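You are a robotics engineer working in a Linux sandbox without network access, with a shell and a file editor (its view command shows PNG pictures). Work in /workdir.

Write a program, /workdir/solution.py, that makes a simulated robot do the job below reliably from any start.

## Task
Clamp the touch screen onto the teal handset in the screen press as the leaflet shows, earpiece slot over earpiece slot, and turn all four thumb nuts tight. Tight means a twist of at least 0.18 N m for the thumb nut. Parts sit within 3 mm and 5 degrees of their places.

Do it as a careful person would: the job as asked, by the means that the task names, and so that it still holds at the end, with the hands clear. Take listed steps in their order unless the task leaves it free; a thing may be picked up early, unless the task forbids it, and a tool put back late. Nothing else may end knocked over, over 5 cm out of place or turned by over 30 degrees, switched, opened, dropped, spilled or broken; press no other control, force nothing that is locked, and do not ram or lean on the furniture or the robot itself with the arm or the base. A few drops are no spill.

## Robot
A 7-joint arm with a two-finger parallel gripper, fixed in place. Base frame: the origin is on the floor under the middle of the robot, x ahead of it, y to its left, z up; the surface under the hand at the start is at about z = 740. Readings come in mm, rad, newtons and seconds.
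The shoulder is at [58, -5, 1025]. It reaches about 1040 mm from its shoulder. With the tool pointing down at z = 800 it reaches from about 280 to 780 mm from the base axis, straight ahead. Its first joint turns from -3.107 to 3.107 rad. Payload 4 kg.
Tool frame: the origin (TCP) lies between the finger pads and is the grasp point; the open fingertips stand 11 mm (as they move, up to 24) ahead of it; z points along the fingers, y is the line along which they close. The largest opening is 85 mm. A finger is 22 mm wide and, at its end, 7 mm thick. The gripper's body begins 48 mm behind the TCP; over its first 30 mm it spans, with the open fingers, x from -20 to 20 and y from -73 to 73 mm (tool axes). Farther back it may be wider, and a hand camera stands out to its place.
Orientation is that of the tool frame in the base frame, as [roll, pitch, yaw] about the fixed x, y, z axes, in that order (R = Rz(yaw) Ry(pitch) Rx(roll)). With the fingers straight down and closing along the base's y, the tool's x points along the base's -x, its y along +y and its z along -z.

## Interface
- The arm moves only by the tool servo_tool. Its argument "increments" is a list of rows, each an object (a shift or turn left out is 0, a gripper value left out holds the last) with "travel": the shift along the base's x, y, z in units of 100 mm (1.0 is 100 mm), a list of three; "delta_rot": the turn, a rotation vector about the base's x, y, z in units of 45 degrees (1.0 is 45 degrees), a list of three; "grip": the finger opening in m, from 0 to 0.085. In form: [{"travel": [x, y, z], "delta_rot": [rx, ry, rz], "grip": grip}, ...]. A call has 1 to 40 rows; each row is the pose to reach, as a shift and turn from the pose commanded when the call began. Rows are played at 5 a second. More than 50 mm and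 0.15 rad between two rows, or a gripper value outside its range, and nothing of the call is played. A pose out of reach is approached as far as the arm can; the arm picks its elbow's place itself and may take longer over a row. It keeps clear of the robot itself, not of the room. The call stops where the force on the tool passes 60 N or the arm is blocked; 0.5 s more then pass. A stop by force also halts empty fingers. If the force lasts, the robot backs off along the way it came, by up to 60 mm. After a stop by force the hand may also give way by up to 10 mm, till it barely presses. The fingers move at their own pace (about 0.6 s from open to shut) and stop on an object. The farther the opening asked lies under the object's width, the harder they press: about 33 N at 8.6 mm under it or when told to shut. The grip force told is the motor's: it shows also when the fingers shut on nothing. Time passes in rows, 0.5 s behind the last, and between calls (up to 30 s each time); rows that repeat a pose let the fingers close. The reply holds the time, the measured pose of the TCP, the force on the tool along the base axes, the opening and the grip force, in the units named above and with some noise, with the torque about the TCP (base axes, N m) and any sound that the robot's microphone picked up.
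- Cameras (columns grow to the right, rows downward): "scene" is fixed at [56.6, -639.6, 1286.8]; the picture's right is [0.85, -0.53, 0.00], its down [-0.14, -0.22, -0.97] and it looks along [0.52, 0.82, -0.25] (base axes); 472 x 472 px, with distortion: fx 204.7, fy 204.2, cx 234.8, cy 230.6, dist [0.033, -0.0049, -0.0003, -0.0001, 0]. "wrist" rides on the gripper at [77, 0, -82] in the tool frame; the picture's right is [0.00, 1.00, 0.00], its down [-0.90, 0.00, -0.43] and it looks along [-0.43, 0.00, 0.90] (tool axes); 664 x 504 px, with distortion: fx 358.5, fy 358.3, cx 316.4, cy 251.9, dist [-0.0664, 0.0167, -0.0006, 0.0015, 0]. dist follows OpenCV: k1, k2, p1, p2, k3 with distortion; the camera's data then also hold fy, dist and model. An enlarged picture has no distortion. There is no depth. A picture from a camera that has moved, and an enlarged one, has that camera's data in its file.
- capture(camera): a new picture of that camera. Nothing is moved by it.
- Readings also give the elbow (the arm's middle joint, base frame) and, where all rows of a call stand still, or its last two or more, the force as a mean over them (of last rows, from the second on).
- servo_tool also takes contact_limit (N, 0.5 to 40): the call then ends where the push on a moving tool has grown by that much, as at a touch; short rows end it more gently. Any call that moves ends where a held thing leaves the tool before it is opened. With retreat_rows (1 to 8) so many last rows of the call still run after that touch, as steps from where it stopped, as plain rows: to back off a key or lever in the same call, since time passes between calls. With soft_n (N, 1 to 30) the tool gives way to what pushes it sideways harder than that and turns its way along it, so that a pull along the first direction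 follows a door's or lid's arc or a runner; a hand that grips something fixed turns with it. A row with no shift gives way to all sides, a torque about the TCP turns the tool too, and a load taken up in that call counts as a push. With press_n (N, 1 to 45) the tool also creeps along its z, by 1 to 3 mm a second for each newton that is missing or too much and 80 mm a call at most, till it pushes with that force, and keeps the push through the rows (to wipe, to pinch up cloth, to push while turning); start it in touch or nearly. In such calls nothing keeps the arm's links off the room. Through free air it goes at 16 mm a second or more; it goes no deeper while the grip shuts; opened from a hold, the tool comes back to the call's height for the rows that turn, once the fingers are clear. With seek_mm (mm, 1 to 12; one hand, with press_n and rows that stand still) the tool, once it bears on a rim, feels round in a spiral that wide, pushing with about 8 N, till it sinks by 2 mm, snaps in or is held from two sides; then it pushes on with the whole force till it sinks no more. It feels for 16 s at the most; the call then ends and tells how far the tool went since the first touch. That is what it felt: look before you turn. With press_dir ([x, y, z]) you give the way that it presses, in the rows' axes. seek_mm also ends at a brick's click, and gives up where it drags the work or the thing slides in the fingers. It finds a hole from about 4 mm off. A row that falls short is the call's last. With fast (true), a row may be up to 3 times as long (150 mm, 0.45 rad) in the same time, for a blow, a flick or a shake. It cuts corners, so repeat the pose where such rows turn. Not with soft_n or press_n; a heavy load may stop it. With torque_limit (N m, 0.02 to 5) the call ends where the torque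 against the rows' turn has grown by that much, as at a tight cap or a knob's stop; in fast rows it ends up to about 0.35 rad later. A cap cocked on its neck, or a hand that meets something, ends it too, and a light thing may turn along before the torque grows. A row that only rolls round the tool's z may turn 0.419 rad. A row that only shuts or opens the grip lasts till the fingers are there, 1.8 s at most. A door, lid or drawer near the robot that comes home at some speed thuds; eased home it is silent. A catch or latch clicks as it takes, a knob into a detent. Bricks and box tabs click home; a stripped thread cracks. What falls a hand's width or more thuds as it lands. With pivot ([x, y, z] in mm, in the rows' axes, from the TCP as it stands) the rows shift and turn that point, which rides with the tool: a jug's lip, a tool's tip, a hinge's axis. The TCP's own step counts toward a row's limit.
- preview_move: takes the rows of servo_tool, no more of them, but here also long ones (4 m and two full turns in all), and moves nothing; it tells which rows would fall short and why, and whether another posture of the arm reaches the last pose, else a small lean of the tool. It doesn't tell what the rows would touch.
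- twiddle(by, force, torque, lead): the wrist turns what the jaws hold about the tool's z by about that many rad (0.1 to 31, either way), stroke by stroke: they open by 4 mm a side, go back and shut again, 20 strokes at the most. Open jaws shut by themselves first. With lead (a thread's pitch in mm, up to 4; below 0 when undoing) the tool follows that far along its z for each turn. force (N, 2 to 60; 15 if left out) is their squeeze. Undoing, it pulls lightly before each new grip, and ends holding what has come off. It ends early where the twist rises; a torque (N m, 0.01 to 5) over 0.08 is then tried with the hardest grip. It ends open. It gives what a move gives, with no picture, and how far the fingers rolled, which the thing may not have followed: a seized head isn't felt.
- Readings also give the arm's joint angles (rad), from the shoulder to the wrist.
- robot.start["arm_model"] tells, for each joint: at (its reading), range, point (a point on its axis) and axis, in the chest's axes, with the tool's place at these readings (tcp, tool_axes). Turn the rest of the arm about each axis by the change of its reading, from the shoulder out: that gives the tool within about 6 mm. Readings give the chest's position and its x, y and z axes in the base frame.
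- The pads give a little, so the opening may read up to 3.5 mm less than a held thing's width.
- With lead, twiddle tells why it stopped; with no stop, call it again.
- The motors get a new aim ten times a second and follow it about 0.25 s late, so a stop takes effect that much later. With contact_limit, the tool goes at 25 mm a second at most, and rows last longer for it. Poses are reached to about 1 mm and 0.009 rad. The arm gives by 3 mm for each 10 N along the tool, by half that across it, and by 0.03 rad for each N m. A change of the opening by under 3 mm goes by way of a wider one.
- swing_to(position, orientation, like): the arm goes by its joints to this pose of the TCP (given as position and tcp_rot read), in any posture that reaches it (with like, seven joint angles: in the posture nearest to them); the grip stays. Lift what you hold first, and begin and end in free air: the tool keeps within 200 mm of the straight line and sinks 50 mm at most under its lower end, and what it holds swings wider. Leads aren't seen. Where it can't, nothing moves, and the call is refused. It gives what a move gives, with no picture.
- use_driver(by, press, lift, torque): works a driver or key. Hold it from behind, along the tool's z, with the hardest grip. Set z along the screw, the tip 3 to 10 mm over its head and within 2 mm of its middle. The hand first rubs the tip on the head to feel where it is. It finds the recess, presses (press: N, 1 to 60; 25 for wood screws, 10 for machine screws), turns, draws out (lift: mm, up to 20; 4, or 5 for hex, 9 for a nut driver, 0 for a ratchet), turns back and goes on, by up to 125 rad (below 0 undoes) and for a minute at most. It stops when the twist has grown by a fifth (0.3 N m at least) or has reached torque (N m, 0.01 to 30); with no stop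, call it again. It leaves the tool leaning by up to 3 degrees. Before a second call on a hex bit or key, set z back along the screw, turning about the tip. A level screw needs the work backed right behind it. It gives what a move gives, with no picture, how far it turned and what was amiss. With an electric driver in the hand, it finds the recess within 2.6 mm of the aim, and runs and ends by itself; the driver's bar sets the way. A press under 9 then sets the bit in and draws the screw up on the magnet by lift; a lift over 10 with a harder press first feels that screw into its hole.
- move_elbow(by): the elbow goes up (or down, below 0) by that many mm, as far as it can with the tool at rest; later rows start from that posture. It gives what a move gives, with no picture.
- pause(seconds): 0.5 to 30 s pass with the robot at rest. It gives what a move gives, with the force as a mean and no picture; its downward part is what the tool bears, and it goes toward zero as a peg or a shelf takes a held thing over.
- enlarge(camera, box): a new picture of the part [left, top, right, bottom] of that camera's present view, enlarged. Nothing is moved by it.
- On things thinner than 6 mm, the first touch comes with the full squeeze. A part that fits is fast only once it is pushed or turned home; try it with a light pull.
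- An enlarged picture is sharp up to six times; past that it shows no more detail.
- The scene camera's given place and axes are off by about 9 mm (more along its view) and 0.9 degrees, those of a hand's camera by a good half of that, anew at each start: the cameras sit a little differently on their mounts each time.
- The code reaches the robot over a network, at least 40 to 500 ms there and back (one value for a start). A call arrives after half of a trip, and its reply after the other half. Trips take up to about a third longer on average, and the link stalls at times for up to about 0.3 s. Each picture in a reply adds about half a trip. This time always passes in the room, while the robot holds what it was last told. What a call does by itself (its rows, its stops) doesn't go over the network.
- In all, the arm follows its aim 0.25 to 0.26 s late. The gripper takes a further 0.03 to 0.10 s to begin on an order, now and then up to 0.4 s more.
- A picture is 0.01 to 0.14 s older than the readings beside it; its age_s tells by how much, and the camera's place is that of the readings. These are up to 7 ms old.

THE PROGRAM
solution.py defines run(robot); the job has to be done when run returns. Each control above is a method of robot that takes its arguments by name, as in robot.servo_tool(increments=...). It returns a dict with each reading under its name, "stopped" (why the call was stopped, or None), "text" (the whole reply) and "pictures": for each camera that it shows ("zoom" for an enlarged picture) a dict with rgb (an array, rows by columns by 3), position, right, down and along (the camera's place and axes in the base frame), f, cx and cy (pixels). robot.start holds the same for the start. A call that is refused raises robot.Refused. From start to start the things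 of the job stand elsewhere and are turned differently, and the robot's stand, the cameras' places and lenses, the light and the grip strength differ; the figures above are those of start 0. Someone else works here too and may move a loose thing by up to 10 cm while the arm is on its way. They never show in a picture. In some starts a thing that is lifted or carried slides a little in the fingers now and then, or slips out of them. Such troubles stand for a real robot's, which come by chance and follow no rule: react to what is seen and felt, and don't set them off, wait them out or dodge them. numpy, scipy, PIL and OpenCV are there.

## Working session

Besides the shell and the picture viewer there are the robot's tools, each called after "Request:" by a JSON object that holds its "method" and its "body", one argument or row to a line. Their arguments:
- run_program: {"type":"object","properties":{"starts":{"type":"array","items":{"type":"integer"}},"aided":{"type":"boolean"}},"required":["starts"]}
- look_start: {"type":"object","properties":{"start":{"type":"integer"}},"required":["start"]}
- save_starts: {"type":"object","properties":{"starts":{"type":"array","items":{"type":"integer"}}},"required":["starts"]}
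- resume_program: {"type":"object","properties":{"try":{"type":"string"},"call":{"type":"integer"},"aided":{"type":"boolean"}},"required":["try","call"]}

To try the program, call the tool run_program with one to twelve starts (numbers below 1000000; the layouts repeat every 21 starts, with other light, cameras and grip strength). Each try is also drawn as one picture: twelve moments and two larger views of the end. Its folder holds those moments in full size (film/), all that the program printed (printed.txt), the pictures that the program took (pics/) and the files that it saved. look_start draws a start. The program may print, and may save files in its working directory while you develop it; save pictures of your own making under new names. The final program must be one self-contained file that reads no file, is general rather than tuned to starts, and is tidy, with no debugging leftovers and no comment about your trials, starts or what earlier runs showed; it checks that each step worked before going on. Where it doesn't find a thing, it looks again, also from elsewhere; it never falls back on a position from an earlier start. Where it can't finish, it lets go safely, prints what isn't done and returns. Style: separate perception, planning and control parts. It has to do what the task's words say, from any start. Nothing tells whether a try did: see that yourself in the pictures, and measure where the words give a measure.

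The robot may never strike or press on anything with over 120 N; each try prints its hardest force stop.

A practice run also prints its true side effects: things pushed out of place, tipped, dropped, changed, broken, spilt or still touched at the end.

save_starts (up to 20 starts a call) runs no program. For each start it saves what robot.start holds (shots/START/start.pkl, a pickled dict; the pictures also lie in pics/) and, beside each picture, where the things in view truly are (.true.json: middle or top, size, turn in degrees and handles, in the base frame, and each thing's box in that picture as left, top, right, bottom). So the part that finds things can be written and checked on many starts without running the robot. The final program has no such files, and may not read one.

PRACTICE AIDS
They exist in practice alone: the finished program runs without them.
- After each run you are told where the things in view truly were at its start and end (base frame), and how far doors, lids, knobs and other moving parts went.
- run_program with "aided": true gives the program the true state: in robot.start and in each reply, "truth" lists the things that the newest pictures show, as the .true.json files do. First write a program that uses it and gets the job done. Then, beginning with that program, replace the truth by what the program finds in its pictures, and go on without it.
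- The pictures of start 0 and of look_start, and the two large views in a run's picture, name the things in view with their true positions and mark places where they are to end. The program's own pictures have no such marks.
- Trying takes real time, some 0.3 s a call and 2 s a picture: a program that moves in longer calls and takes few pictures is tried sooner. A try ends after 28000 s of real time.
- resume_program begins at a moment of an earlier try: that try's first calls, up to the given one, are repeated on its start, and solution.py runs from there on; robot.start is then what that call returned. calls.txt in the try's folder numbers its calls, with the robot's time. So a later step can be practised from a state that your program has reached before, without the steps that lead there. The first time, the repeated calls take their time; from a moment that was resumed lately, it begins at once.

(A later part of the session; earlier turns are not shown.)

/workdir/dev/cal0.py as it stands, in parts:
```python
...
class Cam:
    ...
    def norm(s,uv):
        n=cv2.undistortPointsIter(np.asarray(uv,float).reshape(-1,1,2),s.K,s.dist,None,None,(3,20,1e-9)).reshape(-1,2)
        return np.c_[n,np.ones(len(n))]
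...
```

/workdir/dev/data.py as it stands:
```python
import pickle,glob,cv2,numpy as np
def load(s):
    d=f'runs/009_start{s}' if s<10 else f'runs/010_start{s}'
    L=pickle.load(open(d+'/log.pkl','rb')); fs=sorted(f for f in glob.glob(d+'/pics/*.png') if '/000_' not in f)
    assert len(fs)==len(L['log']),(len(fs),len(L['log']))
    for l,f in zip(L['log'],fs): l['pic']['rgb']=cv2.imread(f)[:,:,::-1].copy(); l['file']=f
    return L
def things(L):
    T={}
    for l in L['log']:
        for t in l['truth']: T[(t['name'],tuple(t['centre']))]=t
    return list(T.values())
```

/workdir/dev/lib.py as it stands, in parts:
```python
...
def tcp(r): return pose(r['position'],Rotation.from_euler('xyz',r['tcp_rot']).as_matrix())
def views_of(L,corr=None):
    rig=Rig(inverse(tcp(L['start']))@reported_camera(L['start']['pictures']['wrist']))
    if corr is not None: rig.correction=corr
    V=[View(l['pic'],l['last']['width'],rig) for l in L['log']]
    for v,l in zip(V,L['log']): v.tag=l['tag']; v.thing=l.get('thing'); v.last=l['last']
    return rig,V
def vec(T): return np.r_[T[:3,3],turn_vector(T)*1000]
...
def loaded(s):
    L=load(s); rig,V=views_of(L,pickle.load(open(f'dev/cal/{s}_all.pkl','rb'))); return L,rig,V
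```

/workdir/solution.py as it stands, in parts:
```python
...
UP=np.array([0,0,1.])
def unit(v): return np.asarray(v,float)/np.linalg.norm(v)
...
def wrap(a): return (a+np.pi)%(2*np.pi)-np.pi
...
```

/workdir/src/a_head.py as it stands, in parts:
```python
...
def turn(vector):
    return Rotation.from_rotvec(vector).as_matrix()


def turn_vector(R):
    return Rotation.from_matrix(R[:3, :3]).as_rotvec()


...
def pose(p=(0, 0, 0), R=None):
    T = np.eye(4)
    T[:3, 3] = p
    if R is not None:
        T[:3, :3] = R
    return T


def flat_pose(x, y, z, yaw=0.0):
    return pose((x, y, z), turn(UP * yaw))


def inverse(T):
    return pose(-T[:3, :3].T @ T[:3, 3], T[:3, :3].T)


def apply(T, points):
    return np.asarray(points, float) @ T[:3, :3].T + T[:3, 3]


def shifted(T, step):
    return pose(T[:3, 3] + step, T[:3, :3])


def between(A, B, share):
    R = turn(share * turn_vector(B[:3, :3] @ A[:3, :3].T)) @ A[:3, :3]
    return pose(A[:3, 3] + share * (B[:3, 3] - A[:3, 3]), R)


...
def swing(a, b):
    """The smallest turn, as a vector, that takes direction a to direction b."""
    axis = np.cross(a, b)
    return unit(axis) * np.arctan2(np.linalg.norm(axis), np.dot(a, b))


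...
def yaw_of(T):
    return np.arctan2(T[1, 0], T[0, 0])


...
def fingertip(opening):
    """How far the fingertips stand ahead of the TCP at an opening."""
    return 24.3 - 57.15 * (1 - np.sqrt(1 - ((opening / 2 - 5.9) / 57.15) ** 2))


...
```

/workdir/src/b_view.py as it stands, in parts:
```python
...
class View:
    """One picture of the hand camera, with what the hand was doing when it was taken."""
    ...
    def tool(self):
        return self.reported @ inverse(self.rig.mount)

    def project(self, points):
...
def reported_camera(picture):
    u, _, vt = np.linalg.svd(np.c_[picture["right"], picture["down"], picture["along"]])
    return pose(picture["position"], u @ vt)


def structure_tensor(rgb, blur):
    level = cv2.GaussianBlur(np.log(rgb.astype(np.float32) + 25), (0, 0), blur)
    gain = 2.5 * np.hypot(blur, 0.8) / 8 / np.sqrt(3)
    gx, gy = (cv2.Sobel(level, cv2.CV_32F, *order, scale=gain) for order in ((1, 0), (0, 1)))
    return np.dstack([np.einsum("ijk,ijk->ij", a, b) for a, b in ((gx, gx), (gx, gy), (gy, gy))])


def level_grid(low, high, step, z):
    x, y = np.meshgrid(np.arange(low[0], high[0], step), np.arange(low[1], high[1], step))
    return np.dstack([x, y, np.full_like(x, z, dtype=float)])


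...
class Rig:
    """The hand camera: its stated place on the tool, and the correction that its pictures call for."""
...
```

View /workdir/view/a.png

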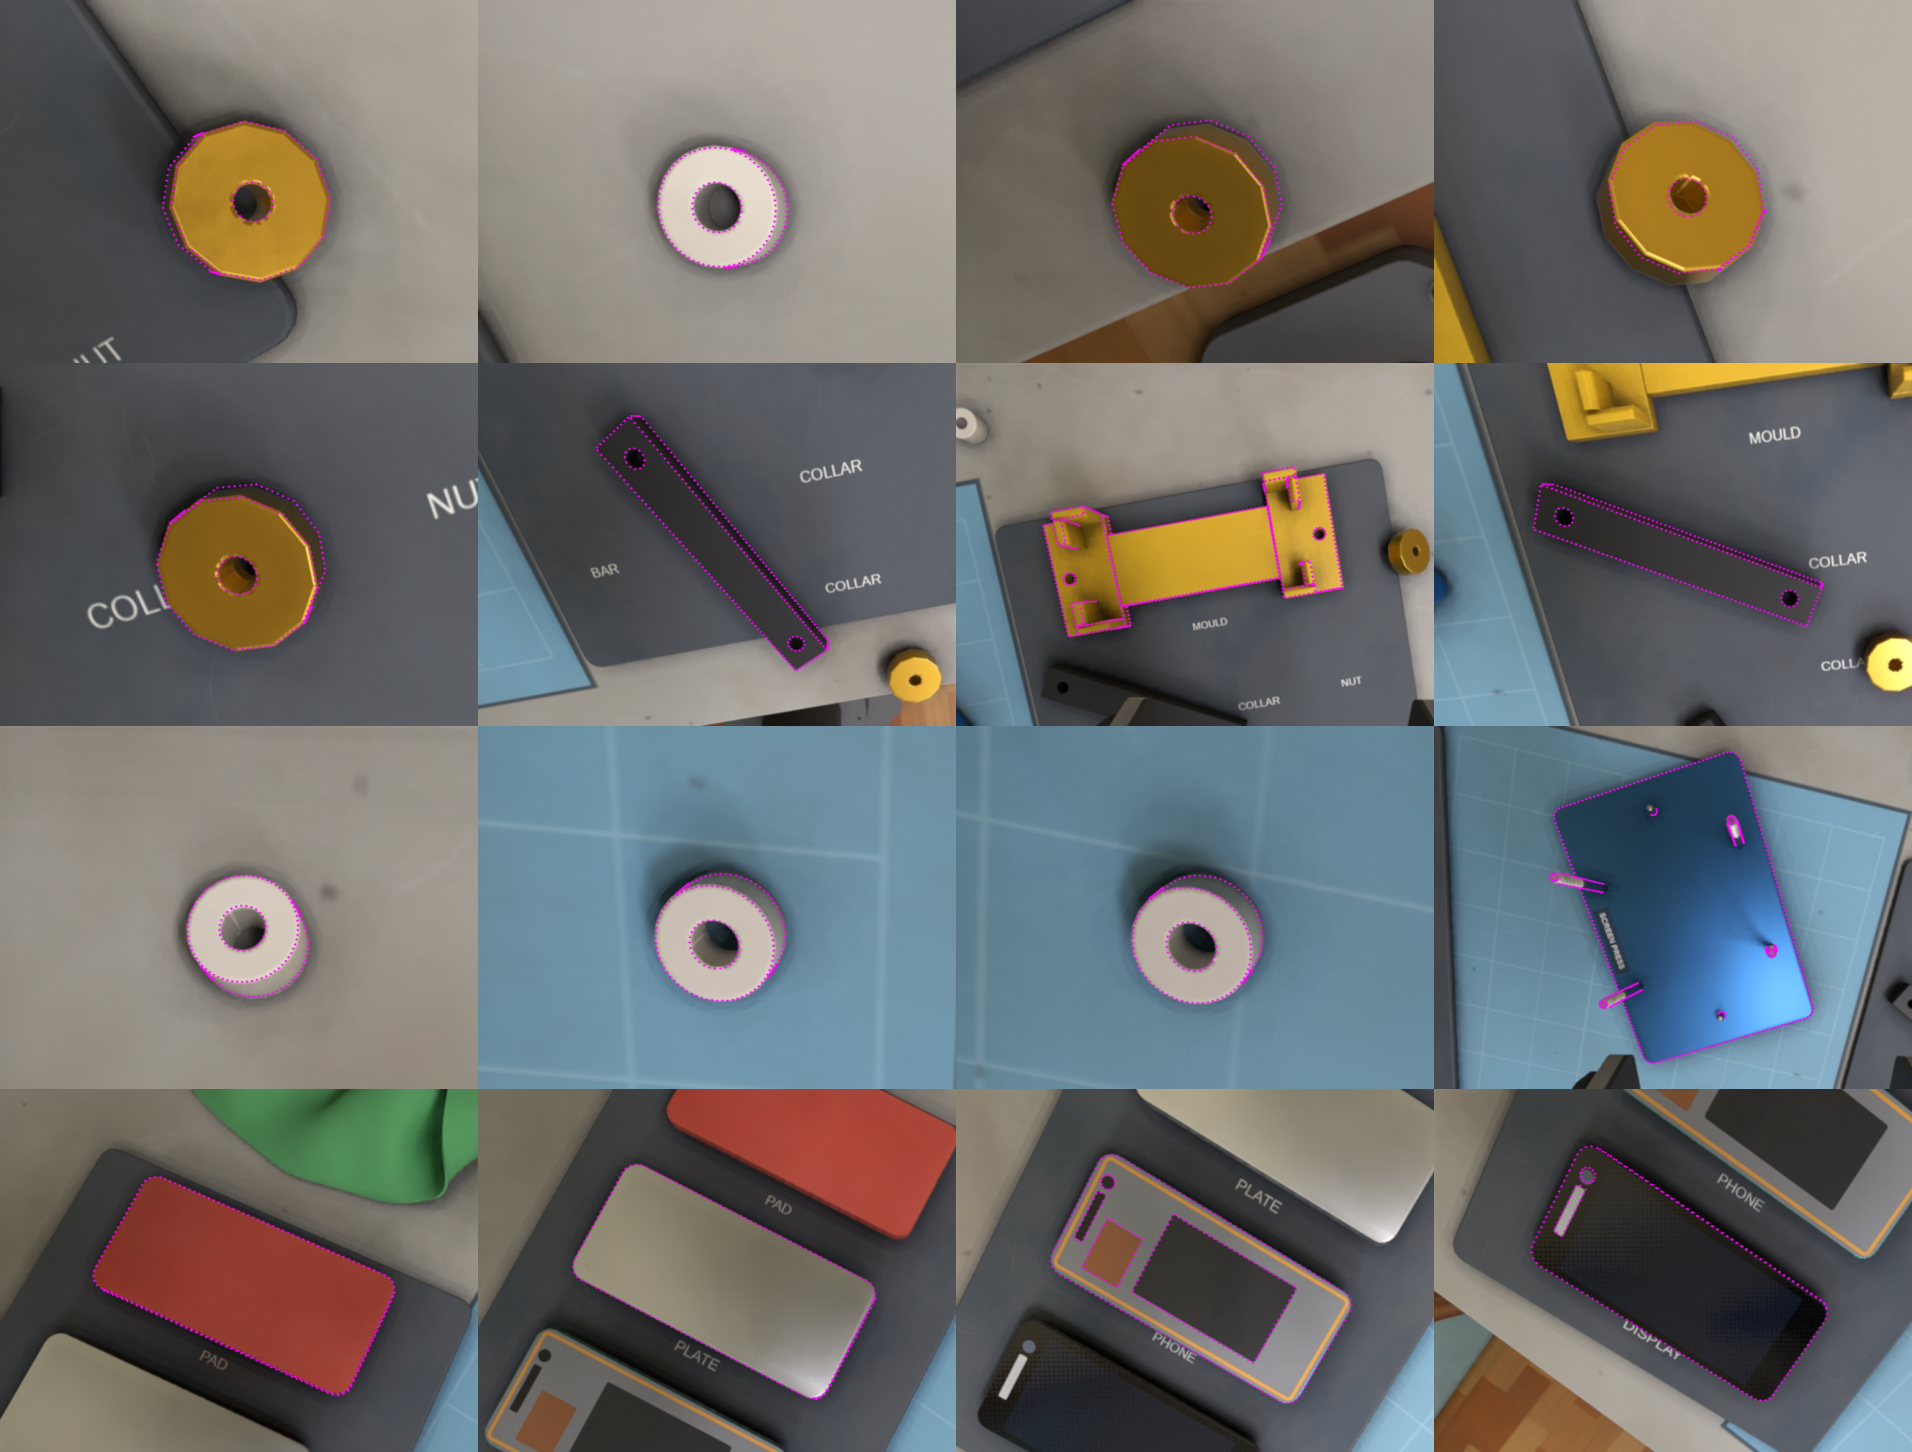

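```bash
cd /workdir && cat > dev/t6.py <<'E'
from lib import *
for s in (2,13):
    L=load(s); rig,V=views_of(L)
    M=np.array([vec(rig.mount@inverse(v.reported)@tcp(v.last)) for v in V]); print(vec(rig.mount),M.mean(0),M.std(0))
    m=pose(M.mean(0)[:3]); 
    for v in V[:24]: print(v.last['clock'],(tcp(v.last)[:3,3]-(v.tool@m)[:3,3]),turn_vector(tcp(v.last)@inverse(v.tool))*1000,v.last['width'],v.last['ft_force'])
print(L['log'][3]['last']['text'])
E
python3 dev/t6.py
```

```text
[  77.3     0.01  -81.6  -349.02 -346.9  1544.78] [ 0.73  0.23  0.28 -2.53  1.26  0.5 ] [0.24 0.29 0.21 1.01 0.95 0.58]
3.8 [ 0.3  -0.28  0.04] [ 1.1  -3.27 -0.4 ] 85.4 [-0.9, -0.2, 0.9]
5.7 [0.58 0.09 0.23] [ 0.82 -2.74 -0.05] 85.4 [0.1, 0.4, 0.4]
7.8 [0.37 0.26 0.39] [ 1.21 -1.11 -0.64] 85.4 [0.2, 0.6, -0.4]
9.8 [ 0.5  -0.24  0.24] [ 1.69 -0.63  0.44] 85.4 [1.1, 0.0, 0.1]
11.7 [0.04 0.05 0.09] [ 0.35  1.87 -0.95] 85.4 [-0.5, 0.3, 0.0]
13.6 [ 0.57 -0.25  0.02] [ 0.16  0.14 -0.58] 85.4 [0.6, 0.6, 0.1]
18.3 [ 0.47 -0.08  0.01] [ 0.46 -0.91 -1.97] 85.4 [-0.5, -0.3, 0.6]
20.5 [-0.04 -0.21  0.27] [ 0.11 -0.78 -1.23] 85.4 [0.1, -0.7, -0.8]
22.6 [ 0.2  -0.24  0.02] [ 0.31 -3.05 -2.27] 85.4 [-1.2, 0.7, -0.2]
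24.9 [-0.04  0.17 -0.21] [-0.4  -1.71 -1.61] 85.4 [0.1, 0.8, 0.0]
27.1 [0.26 0.33 0.07] [-0.37 -1.85 -0.33] 85.4 [-0.6, -0.2, 0.1]
30.4 [0.15 0.35 0.07] [-1.82 -1.75 -1.41] 85.4 [0.0, -0.2, -0.1]
34.5 [ 0.11  0.11 -0.16] [-0.18 -1.13 -1.9 ] 85.4 [0.2, 0.4, 0.3]
36.3 [-0.15 -0.05 -0.54] [ 0.27 -1.37 -1.1 ] 85.4 [-0.2, -0.6, 0.0]
38.2 [-0.03 -0.1  -0.54] [ 0.89 -1.36 -0.7 ] 85.4 [-0.7, 0.6, 0.8]
46.4 [0.29 0.25 0.18] [-2.45 -2.68 -0.47] 85.4 [-0.4, 0.7, 0.0]
48.0 [ 0.26  0.4  -0.08] [-3.34 -1.43  0.15] 85.4 [0.2, 0.7, 0.2]
49.6 [ 0.15  0.14 -0.13] [-2.46 -1.46 -0.54] 85.4 [0.1, 0.1, 0.4]
51.3 [-0.17  0.22  0.32] [-1.88 -2.74 -0.03] 85.4 [0.0, -0.4, 0.0]
53.4 [-0.12  0.24  0.12] [-1.86 -1.66 -1.23] 85.4 [-0.1, -1.2, -0.5]
54.9 [0.26 0.47 0.03] [-1.78 -2.96 -1.57] 85.4 [-0.3, 0.2, 0.5]
56.4 [0.06 0.27 0.  ] [-0.91 -3.33 -1.19] 85.4 [-0.1, 0.4, 0.4]
57.9 [ 0.15  0.12 -0.12] [-3.24 -4.17 -0.19] 85.4 [-0.1, -0.4, 0.8]
61.0 [ 0.   -0.05 -0.71] [-2.37 -1.61 -0.48] 85.4 [0.3, 0.2, 0.4]
[  77.2     0.56  -82.   -349.61 -351.26 1541.31] [-0.02  0.69 -0.45  2.3  -2.21  0.64] [0.26 0.26 0.16 0.99 1.24 0.62]
4.8 [-0.27 -0.17  0.16] [-0.74  1.53 -0.29] 85.3 [-0.8, -1.1, -0.3]
8.2 [-0.   -0.47 -0.23] [-0.83  2.35 -1.6 ] 85.3 [0.4, -1.0, -0.1]
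10.1 [-0.37 -0.41 -0.24] [-2.47 -0.23 -0.38] 85.3 [-0.2, -0.5, 1.0]
14.0 [-0.01 -0.18  0.05] [-1.13  0.67 -0.09] 85.3 [0.4, 0.5, -1.0]
16.0 [-0.38 -0.47 -0.29] [-1.07 -0.8   0.85] 85.3 [-0.4, -0.1, -0.6]
17.9 [ 0.22 -0.4   0.17] [ 1.22 -0.11 -1.24] 85.3 [-0.4, 0.5, -0.2]
22.6 [ 0.18 -0.22 -0.16] [-0.95  2.92  0.8 ] 85.3 [0.7, 0.0, -1.1]
24.9 [ 0.09 -0.22 -0.32] [-0.69  2.07 -0.97] 85.3 [-0.5, 0.8, -0.3]
27.2 [ 0.09 -0.29  0.02] [-0.18  2.88 -0.15] 85.3 [0.0, 0.3, -0.2]
29.5 [-0.07 -0.13  0.21] [ 0.45  2.92 -0.19] 85.3 [0.0, -0.1, 1.2]
31.6 [ 0.07 -0.2   0.1 ] [1.98 4.3  0.95] 85.3 [-0.3, 0.5, 0.2]
33.8 [ 0.07 -0.31  0.18] [2.53 3.78 0.37] 85.3 [-0.3, 0.2, 0.7]
38.1 [ 0.11 -0.21 -0.1 ] [-0.54  3.33  0.94] 85.3 [0.3, -0.2, 0.4]
39.8 [-0.28  0.22  0.03] [-0.72  1.9   0.7 ] 85.3 [0.0, -0.5, 0.7]
41.6 [ 0.14  0.03 -0.06] [-0.91  2.21 -0.39] 85.3 [0.3, 0.1, -0.1]
48.3 [ 0.29 -0.27  0.27] [ 1.9   4.1  -0.23] 85.3 [0.7, 0.8, 0.4]
49.9 [ 0.17  0.14 -0.32] [ 1.09  4.01 -0.04] 85.3 [-0.2, -0.2, 0.7]
51.9 [ 0.38 -0.02  0.1 ] [0.97 4.23 0.65] 85.3 [0.0, 0.5, 0.0]
53.4 [ 0.12  0.15 -0.24] [0.29 3.91 0.51] 85.3 [-0.5, 0.4, 1.0]
56.0 [ 0.31 -0.11  0.1 ] [ 2.62  3.76 -0.34] 85.3 [0.7, 0.0, -0.1]
57.5 [ 0.61 -0.37  0.14] [ 0.35  3.32 -0.58] 85.3 [0.6, 0.8, 0.2]
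60.2 [-0.22  0.34 -0.09] [-0.5   5.62  0.83] 85.3 [-0.9, 1.1, -0.1]
61.9 [ 0.05 -0.15  0.16] [1.02 3.94 0.01] 85.3 [-0.4, 0.7, 1.3]
63.9 [0.2  0.02 0.21] [ 1.49  3.56 -0.16] 85.3 [0.0, -0.4, -0.1]
clock: 14.0
position: [301.8, 469.2, 1000.8]
tcp_rot: [3.138, 0.001, 2.85]
ft_force: [0.4, 0.5, -1.0]
torque: [-0.01, -0.03, 0.02]
width: 85.3
gripper_force: 0.1
joint angles: [1.072, 0.553, -0.035, 1.251, 0.021, 1.332, 1.742]
elbow: [171.9, 192.2, 1381.2]
chest position: [-0.0, 0.2, 1024.8]
chest axes: [[1.0, 0.0, 0.0], [0.0, 1.0, 0.0], [0.0, 0.0, 1.0]]
```

```bash
cd /workdir && python3 - <<'E'
s=open('src/b_view.py').read()
old=s[s.index("def structure_tensor"):s.index("def level_grid")]
new='''def structure_tensor(rgb, blur):
    mix = np.array([[0.3, 0.4, 0.3], [0.8, -0.8, 0], [0.45, 0.45, -0.9]], np.float32)
    level = cv2.GaussianBlur(cv2.transform(np.log(rgb.astype(np.float32) + 25), mix), (0, 0), blur)
    gain = 2.5 * np.hypot(blur, 0.8) / 8
    gx, gy = (cv2.Sobel(level, cv2.CV_32F, *order, scale=gain) for order in ((1, 0), (0, 1)))
    return np.dstack([cv2.transform(a * b, np.ones((1, 3), np.float32)) for a, b in ((gx, gx), (gx, gy), (gy, gy))])


'''
open('src/b_view.py','w').write(s.replace(old,new))
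E
cat > src/m_kin.py <<'E'


# ======================================================================================
# Planning
# ======================================================================================

SHOULDER = np.array([60.0, 0.0, 1025.0])
UPPER_ARM, FOREARM, HAND = 420.8, 314.4, 309.5
REACH = 728.0


def downward(yaw):
    """The tool's axes with the fingers straight down and the camera on the side that yaw names."""
    return turn(UP * yaw) @ np.diag([1.0, -1.0, -1.0])


def bearing(point):
    """Azimuth of a point about the shoulder, and its level distance from it."""
    x, y = np.asarray(point)[:2] - SHOULDER[:2]
    return np.arctan2(y, x), np.hypot(x, y)


def stretch(T):
    """Distance from the shoulder to the wrist for a tool pose."""
    return np.linalg.norm(T[..., :3, 3] - HAND * T[..., :3, 2] - SHOULDER, axis=-1)


def joint_angles(T):
    """The arm's joint angles for a tool pose, with the elbow up."""
    wrist = T[:3, 3] - HAND * T[:3, 2] - SHOULDER
    d, azimuth = np.linalg.norm(wrist), np.arctan2(wrist[1], wrist[0])
    outward = np.array([np.cos(azimuth), np.sin(azimuth), 0])
    elbow = np.arccos(np.clip((d * d - UPPER_ARM ** 2 - FOREARM ** 2) / (2 * UPPER_ARM * FOREARM), -1, 1))
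    lift = np.arccos(wrist[2] / d) - np.arctan2(FOREARM * np.sin(elbow), UPPER_ARM + FOREARM * np.cos(elbow))
    forearm = np.sin(lift + elbow) * outward + np.cos(lift + elbow) * UP
    hinge = unit(np.cross(forearm, T[:3, 2]))

    def angle(a, b, axis):
        return np.arctan2(np.cross(a, b) @ axis, a @ b)

    return np.array([azimuth, lift, 0, elbow, angle(np.cross(UP, outward), hinge, -forearm),
                     np.arccos(np.clip(forearm @ T[:3, 2], -1, 1)), angle(hinge, -T[:3, 1], -T[:3, 2])])


def to_polar(T):
    """A tool pose as azimuth, distance, height, and yaw and lean relative to the azimuth."""
    azimuth, distance = bearing(T[:3, 3])
    lean = swing(-UP, T[:3, 2])
    x = turn(-lean) @ T[:3, 0]
    return np.array([azimuth, distance, T[2, 3], wrap(np.arctan2(x[1], x[0]) - azimuth),
                     *(turn(-UP * azimuth) @ lean)[:2]])


def from_polar(azimuth, distance, z, yaw=0.0, side_lean=0.0, back_lean=0.0):
    R = turn(UP * azimuth) @ turn([side_lean, back_lean, 0]) @ downward(yaw)
    return pose((SHOULDER[0] + distance * np.cos(azimuth), SHOULDER[1] + distance * np.sin(azimuth), z), R)
E
cat > src/s_arm.py <<'E'


# ======================================================================================
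# Control
# ======================================================================================

class Arm:
    """Moves the robot by poses, and takes its pictures."""

    def __init__(self, robot):
        self.robot, self.state = robot, robot.start
        self.bias = pose()
        self.aim = self.pose
        self.rig = Rig(inverse(self.pose) @ reported_camera(robot.start["pictures"]["wrist"]))

    @property
    def reading(self):
        return pose(self.state["position"], Rotation.from_euler("xyz", self.state["tcp_rot"]).as_matrix())

    @property
    def pose(self):
        """The tool's pose in agreement with the last picture."""
        return self.reading @ self.bias

    @property
    def opening(self):
        return float(np.clip(self.state["width"], 0, 85))

    @property
    def force(self):
        return np.array(self.state.get("mean force", self.state["ft_force"]), float)

    def call(self, name, **arguments):
        """Runs one of the robot's own motions, after which it holds the pose that it has come to."""
        self.state = getattr(self.robot, name)(**arguments)
        self.aim = self.pose
        return self.state

    def play(self, poses, grip=None, **options):
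        """Plays poses as rows. Tells whether they all ran to the end."""
        rows = [{"travel": ((T[:3, 3] - self.aim[:3, 3]) / 100).tolist(),
                 "delta_rot": (turn_vector(T[:3, :3] @ self.aim[:3, :3].T) / (np.pi / 4)).tolist()} for T in poses]
        if grip is not None:
            for row in rows:
                row["grip"] = float(np.clip(grip, 0, 85)) / 1000
        self.call("servo_tool", increments=rows, **options)
        whole = not self.state["stopped"] and not any("out of reach" in key for key in self.state)
        if whole and "press_n" not in options and gap(self.aim, poses[-1])[0] < 3:
            self.aim = poses[-1].copy()
        return whole

    def line(self, goal, step=40.0, grip=None, **options):
        distance, angle = gap(self.aim, goal)
        count = int(np.clip(np.ceil(max(distance / step, angle / 0.13)), 1, 39))
        return self.play([between(self.aim, goal, k / count) for k in [*range(1, count + 1), count]], grip, **options)

    def grip(self, opening):
        self.play([self.aim], opening)

    def settle(self, goal, tolerance=0.35, tries=4):
        """Takes out what the servo leaves of the way to a pose."""
        for _ in range(tries):
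            distance, angle = gap(self.pose, goal)
            if distance < tolerance and angle < 0.012:
                break
            self.aim = self.pose
            self.line(goal)
        self.aim = self.pose

    def sweep(self, goal, grip=None):
        """Goes round the shoulder to a pose, never winding the wrist past its stop."""
        a, b = to_polar(self.aim), to_polar(goal)
        wrist = self.state["joint angles"][6]
        if abs(a[3]) > 2.4 and a[3] * wrist < 0:
            a[3] += 2 * np.pi * np.sign(wrist)
        d = b - a
        length = abs(d[0]) * max(a[1], b[1]) + np.hypot(d[1], d[2])
        angle = abs(d[0] + d[3]) + np.hypot(d[4], d[5]) + abs(d[0]) * max(np.hypot(*a[4:]), np.hypot(*b[4:]))
        count = max(1, int(np.ceil(max(length / 42, angle / 0.135))))
        poses = [from_polar(*(a + d * k / count)) for k in [*range(1, count + 1), count]]
        whole = True
        for k in range(0, len(poses), 24):
            whole = self.play(poses[k:k + 24], grip)
            if self.state["stopped"]:
                break
            self.raise_elbow()
        return whole

    def raise_elbow(self):
        sag = SHOULDER[2] + UPPER_ARM * np.cos(joint_angles(self.pose)[1]) - self.state["elbow"][2]
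        if sag > 15:
            self.call("move_elbow", by=float(sag + 5))

    def look(self, points=None, margin=12.0):
        """A picture of the hand camera, enlarged to the points if any are given."""
        box = None if points is None else self.frame(points, margin)
        if box is None:
            picture = self.robot.capture(camera="wrist")["pictures"]["wrist"]
        else:
            picture = self.robot.enlarge(camera="wrist", box=box)["pictures"]["zoom"]
        view = View(picture, self.opening, self.rig)
        self.bias = inverse(self.reading) @ view.tool
        return view

    def frame(self, points, margin):
        """The box of the camera's view that holds the points with a margin (mm); None if that is most of it."""
        view = View(self.robot.start["pictures"]["wrist"], self.opening, self.rig)
        view.reported = self.pose @ self.rig.mount
        pixels = np.clip(view.project(points), 0, view.size)
        depth = max(apply(inverse(view.camera), points)[:, 2].mean(), 60)
        share = max(((np.ptp(pixels, axis=0) + 2 * margin * view.focal / depth) / view.size).max(), 1 / 6)
        if share > 0.9:
            return None
        half = share * view.size / 2
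        middle = np.clip((pixels.min(axis=0) + pixels.max(axis=0)) / 2, half, view.size - half)
        return [int(round(c)) for c in (*(middle - half), *(middle + half))]
E
cat > dev/build.py <<'E'
import glob,sys
s=''.join(open(f).read() for f in sorted(glob.glob('/workdir/src/[a-y]_*.py')))
for f in sys.argv[1:]: s+='\n\n'+open(f).read()
open('/workdir/solution.py','w').write(s); compile(s,'solution.py','exec'); print(len(s.splitlines()),'lines')
E
cat > dev/x1.py <<'E'
import pickle
np.set_printoptions(suppress=True,precision=2,linewidth=170)
KIND={'press base':BASE,'alignment mould':MOULD,'glued teal handset':HANDSET,'touch screen':SCREEN,'silicone pad':PAD,'pressure plate':PLATE,'clamp bar':BAR,'nylon collar':COLLAR,'thumb nut':NUT}
def vec(T): return np.r_[T[:3,3],turn_vector(T)/DEG]
VIEWS=[]
def corners(sh,T): return apply(T,np.vstack([s.corners for s in sh.solids]))
def shot(a,items,tag):
    v=a.look(np.vstack([corners(*i) for i in items]) if items else None)
    v.tag=tag; VIEWS.append(v); return v
def dump():
    pickle.dump([dict(tag=v.tag,focal=v.focal,centre=v.centre,dist=v.dist,reported=v.reported,opening=v.opening,mount=v.rig.mount,corr=v.rig.correction,items=[(s.name,T) for s,T in getattr(v,'items',[])]) for v in VIEWS],open('views.pkl','wb'))
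def go(a,G,z=880,grip=None):
    if a.aim[2,3]<z-10: a.line(shifted(a.aim,UP*(z-a.aim[2,3])))
    a.sweep(shifted(G,UP*max(0,z-G[2,3])),grip)
    if G[2,3]<z: a.line(G)
def inspect(a,sh,T,h=865):
    P=T[:3,3]; az,r=bearing(P); R=from_polar(az,r,0,0,0,-np.clip((r-560)/7,0,35)*DEG)[:3,:3]
    cam=a.rig.mount; ray=R@unit(cam[:3,2]-0.2*cam[:3,1]); H=h+(R@cam[:3,3])[2]-P[2]; vs=[]
    for s in (-60,60):
        c=P+ray*H/ray[2]+s*np.array([-np.sin(az),np.cos(az),0]); go(a,pose(c-R@cam[:3,3],R),h,85); vs.append(shot(a,[(sh,T)],'inspect '+sh.name))
    f=fit(sh,T,vs,2.5)
    for v in vs: v.items=[(sh,f.T)]
    print(sh.name,'seen',vec(f.T),'sup %.2f'%f.support); return f.T
def level(T,z): return flat_pose(T[0,3],T[1,3],z,yaw_of(T))
def rel(T): return abs(to_polar(T)[3])
def st(a,tag): 
    s=a.state; print('   ',tag,'t',s['clock'],'pos',a.pose[:3,3],'F',a.force,'M',s['torque'],'w',s['width'],'gf',s['gripper_force'],s['stopped'] and s['stopped'][:60],{k:v for k,v in s.items() if k not in('position','tcp_rot','ft_force','mean force','torque','width','gripper_force','joint angles','elbow','clock','stopped','text','truth','pictures','chest position','chest axes')})
def transfer(a,sh,T,B,place,width,clear,turns,stack,under=6,put=True):
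    best=None
    for k in range(turns):
        G=pose(UP*(clear+fingertip(width-1)),downward(2*np.pi*k/turns))
        for m in range(min(sh.symmetry,24)):
            Q=place@flat_pose(0,0,0,2*np.pi*m/min(sh.symmetry,24)); c=max(rel(T@G),rel(B@Q@G))
            if best is None or c<best[0]: best=(c,G,Q)
    _,G,Q=best
    go(a,shifted(T@G,UP*50),grip=width+14); v=shot(a,[(sh,T)],'hover'); f=fit(sh,T,[v],1.5,(5,5,.2,.01,.01,.1)); v.items=[(sh,f.T)]
    print('  hover',vec(inverse(T)@f.T),'sup %.2f'%f.support); T=level(f.T,T[2,3])
    a.line(shifted(T@G,UP*20)); a.line(T@G,contact_limit=5); print('  err',vec(inverse(T@G)@a.pose)); a.settle(T@G); print('  settled',vec(inverse(T@G)@a.pose))
    H0=inverse(a.pose)@T
    a.grip(width-under); st(a,'gripped'); v=shot(a,[(sh,T)],'gripped'); f=fit(sh,a.pose@H0,[v],1.5,(3,3,.3,.02,.02,.05)); v.items=[(sh,f.T)]; print('  in hand',vec(inverse(a.pose@H0)@f.T),'sup %.2f'%f.support,f.count)
    H=inverse(v.tool)@f.T
    go(a,shifted(B@Q@inverse(H),UP*(STUD_TOP+25-Q[2,3])),870); st(a,'over')
    v=shot(a,[(sh,a.pose@H)],'held'); f=fit(sh,v.tool@H,[v],1.5,(3,3,3,.1,.1,.1)); v.items=[(sh,f.T)]; print('  in hand free',vec(inverse(v.tool@H)@f.T),'sup %.2f'%f.support,f.count)
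    f=fit(sh,v.tool@H,[v],1.5,(3,3,.1,.01,.01,.1)); print('  in hand',vec(inverse(v.tool@H)@f.T),'sup %.2f'%f.support); H=inverse(v.tool)@f.T
    v=shot(a,[(BASE,B)],'base'); f=fit(BASE,B,[v],1.5,(3,3,.1,.002,.002,.05),others=[(sh,v.tool@H)]+[(s,B@q) for s,q in stack]); v.items=[(BASE,f.T),(sh,v.tool@H)]; print('  base',vec(inverse(B)@f.T),'sup %.2f'%f.support,f.count); B=f.T
    goal=B@Q@inverse(H); entry={MOULD:28,BAR:81,COLLAR:81,NUT:81}.get(sh,47)-Q[2,3]
    E=shifted(goal,UP*entry); a.line(E); print('  err',vec(inverse(E)@a.pose)); a.settle(E); print('  settled',vec(inverse(E)@a.pose)); st(a,'entry')
    a.line(shifted(goal,-UP*1.5),step=5,contact_limit=4); st(a,'down'); print('  short',vec(inverse(goal)@a.pose))
    v=shot(a,[(sh,a.pose@H)],'down'); v.items=[(sh,v.tool@H)]
    if put:
        a.grip(width+12); st(a,'open'); a.line(shifted(a.aim,UP*(870-a.aim[2,3])))
        v=shot(a,[(sh,B@Q)],'placed'); f=fit(sh,B@Q,[v],1.5,(3,3,3,.05,.05,.05),others=[(BASE,B)]+[(s,B@q) for s,q in stack if s is MOULD and sh is not MOULD]); v.items=[(sh,f.T)]; print('  placed',vec(inverse(B@Q)@f.T),'sup %.2f'%f.support)
    stack.append((sh,Q)); dump(); return B
def run(robot):
    a=Arm(robot); a.rig.correction=np.array(CORR); a.rig.mount=np.array(MOUNT)
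    P={}
    for n,x,y,z,yaw in THINGS: P.setdefault(KIND[n],[]).append(flat_pose(x,y,z,yaw*DEG))
    B=inspect(a,BASE,P[BASE][0],920); B=level(B,740); stack=[]
    jobs=[(MOULD,0,(0,0,16,0),44,1.5),(HANDSET,0,(0,0,24,0),58,-1),(SCREEN,0,(0,0,31,0),58,0),(PAD,0,(0,0,34,0),58,1),(PLATE,0,(0,0,40,0),58,1.5),(BAR,0,(38,0,50,np.pi/2),20,2),(BAR,1,(-38,0,50,np.pi/2),20,2),(COLLAR,0,(38,52,62,0),18,1.5),(NUT,0,(38,52,71,0),27,2)]
    for sh,i,q,w,clear in jobs:
        T=level(inspect(a,sh,P[sh][i]),P[sh][i][2,3])
        B=transfer(a,sh,T,B,flat_pose(*q),w,clear,2 if sh.symmetry<3 else 12,stack,put=sh is not NUT)
    r=a.call('twiddle',by=6.28,force=15,torque=0.25,lead=1); st(a,'twiddle'); print(r['text'])
    shot(a,[(NUT,B@flat_pose(38,52,75))],'tw')
    for k in range(3):
        r=a.call('twiddle',by=18,force=15,torque=0.25,lead=1); st(a,'twiddle'); print(r['text'])
        shot(a,[(NUT,B@flat_pose(38,52,75))],'tw')
    dump()
E
cat > dev/consts.py <<'E'
from lib import *
s=int(sys.argv[1]); L,rig,V=loaded(s)
M=np.array([np.r_[(X:=inverse(rig.mount)@inverse(tcp(v.last))@v.reported)[:3,3],turn_vector(X)] for v in V]).mean(0)
th=sorted([t for t in things(L) if t['name'] in KIND],key=lambda t:(t['tilt']>0,bearing(t['centre'])[1]))
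open('dev/c.py','w').write('CORR=%s\nMOUNT=%s\nTHINGS=%s\n'%(rig.correction.round(6).tolist(),(rig.mount@pose(M[:3],turn(M[3:]))).round(6).tolist(),[(t['name'],*t['centre'][:2],t['foot_top_z'][0],t['yaw']+(90 if 'bar' in t['name'] else 0)) for t in th]))
E
python3 dev/consts.py 2; cat dev/c.py; python3 dev/build.py dev/c.py dev/x1.py
```

```text
CORR=[[0.999989, 0.004512, 0.001516, -1.044598], [-0.004508, 0.999987, -0.002425, -0.784069], [-0.001527, 0.002419, 0.999996, 6.584659], [0.0, 0.0, 0.0, 1.0]]
MOUNT=[[-0.001261, -0.902684, -0.430302, 76.668485], [0.999999, -0.000809, -0.001232, -0.051628], [0.000763, -0.430303, 0.902684, -81.781343], [0.0, 0.0, 0.0, 1.0]]
THINGS=[('thumb nut', 279.0, 197.0, 740.0, -133.0), ('nylon collar', 360.0, 115.0, 740.0, 77.0), ('clamp bar', 362.0, 215.0, 745.0, 163.0), ('clamp bar', 230.0, 347.0, 740.0, 117.0), ('nylon collar', 431.0, 318.0, 740.0, -134.0), ('thumb nut', 581.0, 39.0, 740.0, -29.0), ('touch screen', 28.0, 545.0, 753.0, -54.0), ('press base', 388.0, 457.0, 740.0, 134.0), ('glued teal handset', 95.0, 594.0, 753.0, -54.0), ('nylon collar', 552.0, 390.0, 745.0, 121.0), ('pressure plate', 162.0, 643.0, 753.0, -54.0), ('alignment mould', 656.0, 269.0, 745.0, 123.0), ('thumb nut', 586.0, 446.0, 740.0, 11.0), ('silicone pad', 229.0, 692.0, 753.0, -54.0), ('nylon collar', 441.0, 71.0, 738.0, 15.0), ('thumb nut', 516.0, 17.0, 739.0, 167.0)]
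757 lines
```

Request:
{"method": "run_program", "body": {
  "starts": [2],
  "aided": true
}}

```text
start 2: the program ran to its end; ended at 531 s after 277 calls; force stops 0; side effects: none; picture: runs/011_start2/film.png
truly, at the start (base frame, mm): press base middle [388.0, 457.0, 779.0], turned 134.0 degrees; alignment mould middle [656.0, 269.0, 759.0], turned 123.0 degrees; glued teal handset middle [95.0, 594.0, 756.0], turned -54.0 degrees; touch screen middle [28.0, 545.0, 754.0], turned -54.0 degrees; silicone pad middle [229.0, 692.0, 756.0], turned -54.0 degrees; pressure plate middle [162.0, 643.0, 758.0], turned -54.0 degrees; clamp bar middle [230.0, 347.0, 746.0], turned 27.0 degrees; clamp bar middle [362.0, 215.0, 751.0], turned 73.0 degrees; nylon collar middle [360.0, 115.0, 744.0], turned 77.0 degrees; nylon collar middle [441.0, 71.0, 748.0], turned 15.0 degrees; nylon collar middle [431.0, 318.0, 744.0], turned -134.0 degrees; nylon collar middle [552.0, 390.0, 749.0], turned 121.0 degrees; thumb nut middle [279.0, 197.0, 746.0], turned -133.0 degrees; thumb nut middle [516.0, 17.0, 747.0], turned 167.0 degrees; thumb nut middle [586.0, 446.0, 746.0], turned 11.0 degrees; thumb nut middle [581.0, 39.0, 746.0], turned -29.0 degrees
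truly, at the end (base frame, mm): press base middle [387.0, 457.0, 779.0], turned 134.0 degrees; alignment mould middle [387.0, 457.0, 770.0], turned -46.0 degrees; glued teal handset middle [387.0, 457.0, 767.0], turned 133.0 degrees; touch screen middle [24.0, 542.0, 754.0], turned -54.0 degrees; silicone pad middle [387.0, 457.0, 774.0], turned -47.0 degrees; pressure plate middle [387.0, 457.0, 782.0], turned -46.0 degrees; clamp bar middle [412.0, 430.0, 793.0], turned -46.0 degrees; clamp bar middle [361.0, 484.0, 793.0], turned 133.0 degrees; nylon collar middle [322.0, 448.0, 803.0], turned 116.0 degrees; nylon collar middle [441.0, 71.0, 748.0], turned 15.0 degrees; nylon collar middle [431.0, 318.0, 744.0], turned -134.0 degrees; nylon collar middle [552.0, 390.0, 749.0], turned 121.0 degrees; thumb nut middle [323.0, 448.0, 814.0], turned 49.0 degrees; thumb nut middle [516.0, 17.0, 747.0], turned 167.0 degrees; thumb nut middle [581.0, 39.0, 746.0], turned -29.0 degrees; layer parts board middle [123.0, 614.0, 746.0], turned -54.0 degrees
pped in row 3': "the force on the tool changed by as much as was asked; the commanded pose now lies on the row's line, as far along as the tool got"}
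  short [ 0.55 -0.84 -6.97 -0.33  0.03  0.21]
    twiddle t 316.8 pos [323.47 447.88 843.05] F [0.11 0.21 0.04] M [0.01, -0.01, 0.04] w 41.7 gf 0.1 None {'fingers rolled': 6.283, 'strokes': 3}
clock: 316.8
position: [323.2, 448.0, 843.2]
tcp_rot: [-3.135, 0.005, -1.812]
ft_force: [-0.4, 0.2, -0.5]
mean force: [0.11, 0.21, 0.04]
torque: [0.01, -0.01, 0.04]
width: 41.7
gripper_force: 0.1
joint angles: [1.395, 0.754, 0.6, 1.557, -0.48, 0.976, -2.463]
elbow: [117.8, 284.3, 1326.5]
chest position: [-0.2, -0.1, 1024.9]
chest axes: [[1.0, 0.0, 0.0], [0.0, 1.0, 0.0], [0.0, 0.0, 1.0]]
fingers rolled: 6.283
strokes: 3
    twiddle t 388.8 pos [322.39 448.88 841.01] F [ 0.07 -0.03  0.02] M [-0.03, -0.03, 0.02] w 41.7 gf 0.1 None {'fingers rolled': 16.406, 'strokes': 6}
clock: 388.8
position: [323.2, 448.6, 841.2]
tcp_rot: [-3.126, 0.004, -2.51]
ft_force: [-0.4, 0.2, 0.5]
mean force: [0.07, -0.03, 0.02]
torque: [-0.03, -0.03, 0.02]
width: 41.7
gripper_force: 0.1
joint angles: [1.496, 0.813, 0.785, 1.548, -0.616, 1.044, -3.063]
elbow: [92.5, 306.5, 1308.9]
chest position: [-0.2, -0.1, 1024.9]
chest axes: [[1.0, 0.0, 0.0], [0.0, 1.0, 0.0], [0.0, 0.0, 1.0]]
fingers rolled: 16.406
strokes: 6
    twiddle t 459.8 pos [322.19 447.85 839.22] F [ 0.25 -0.01 -0.02] M [-0.01, 0.05, 0.01] w 41.7 gf 0.0 None {'fingers rolled': 15.708, 'strokes': 6}
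clock: 459.8
position: [322.8, 448.1, 839.2]
tcp_rot: [-3.128, 0.005, -2.513]
ft_force: [-0.2, -0.3, -0.5]
mean force: [0.25, -0.01, -0.02]
torque: [-0.01, 0.05, 0.01]
width: 41.7
gripper_force: 0.0
joint angles: [1.497, 0.815, 0.787, 1.555, -0.621, 1.038, -3.06]
elbow: [87.1, 308.5, 1311.0]
chest position: [-0.2, -0.1, 1024.9]
chest axes: [[1.0, 0.0, 0.0], [0.0, 1.0, 0.0], [0.0, 0.0, 1.0]]
fingers rolled: 15.708
strokes: 6
    twiddle t 531.1 pos [322.8  448.38 836.57] F [-0.12  0.15 -0.27] M [0.03, -0.01, 0.01] w 41.9 gf 0.0 None {'fingers rolled': 15.708, 'strokes': 6}
clock: 531.1
position: [323.6, 448.6, 836.5]
tcp_rot: [3.14, 0.002, -2.512]
ft_force: [-0.3, 0.5, -0.5]
mean force: [-0.12, 0.15, -0.27]
torque: [0.03, -0.01, 0.01]
width: 41.9
gripper_force: 0.0
joint angles: [1.464, 0.805, 0.742, 1.559, -0.609, 1.019, -3.061]
elbow: [97.9, 305.1, 1314.6]
chest position: [-0.2, -0.1, 1024.9]
chest axes: [[1.0, 0.0, 0.0], [0.0, 1.0, 0.0], [0.0, 0.0, 1.0]]
fingers rolled: 15.708
strokes: 6
```

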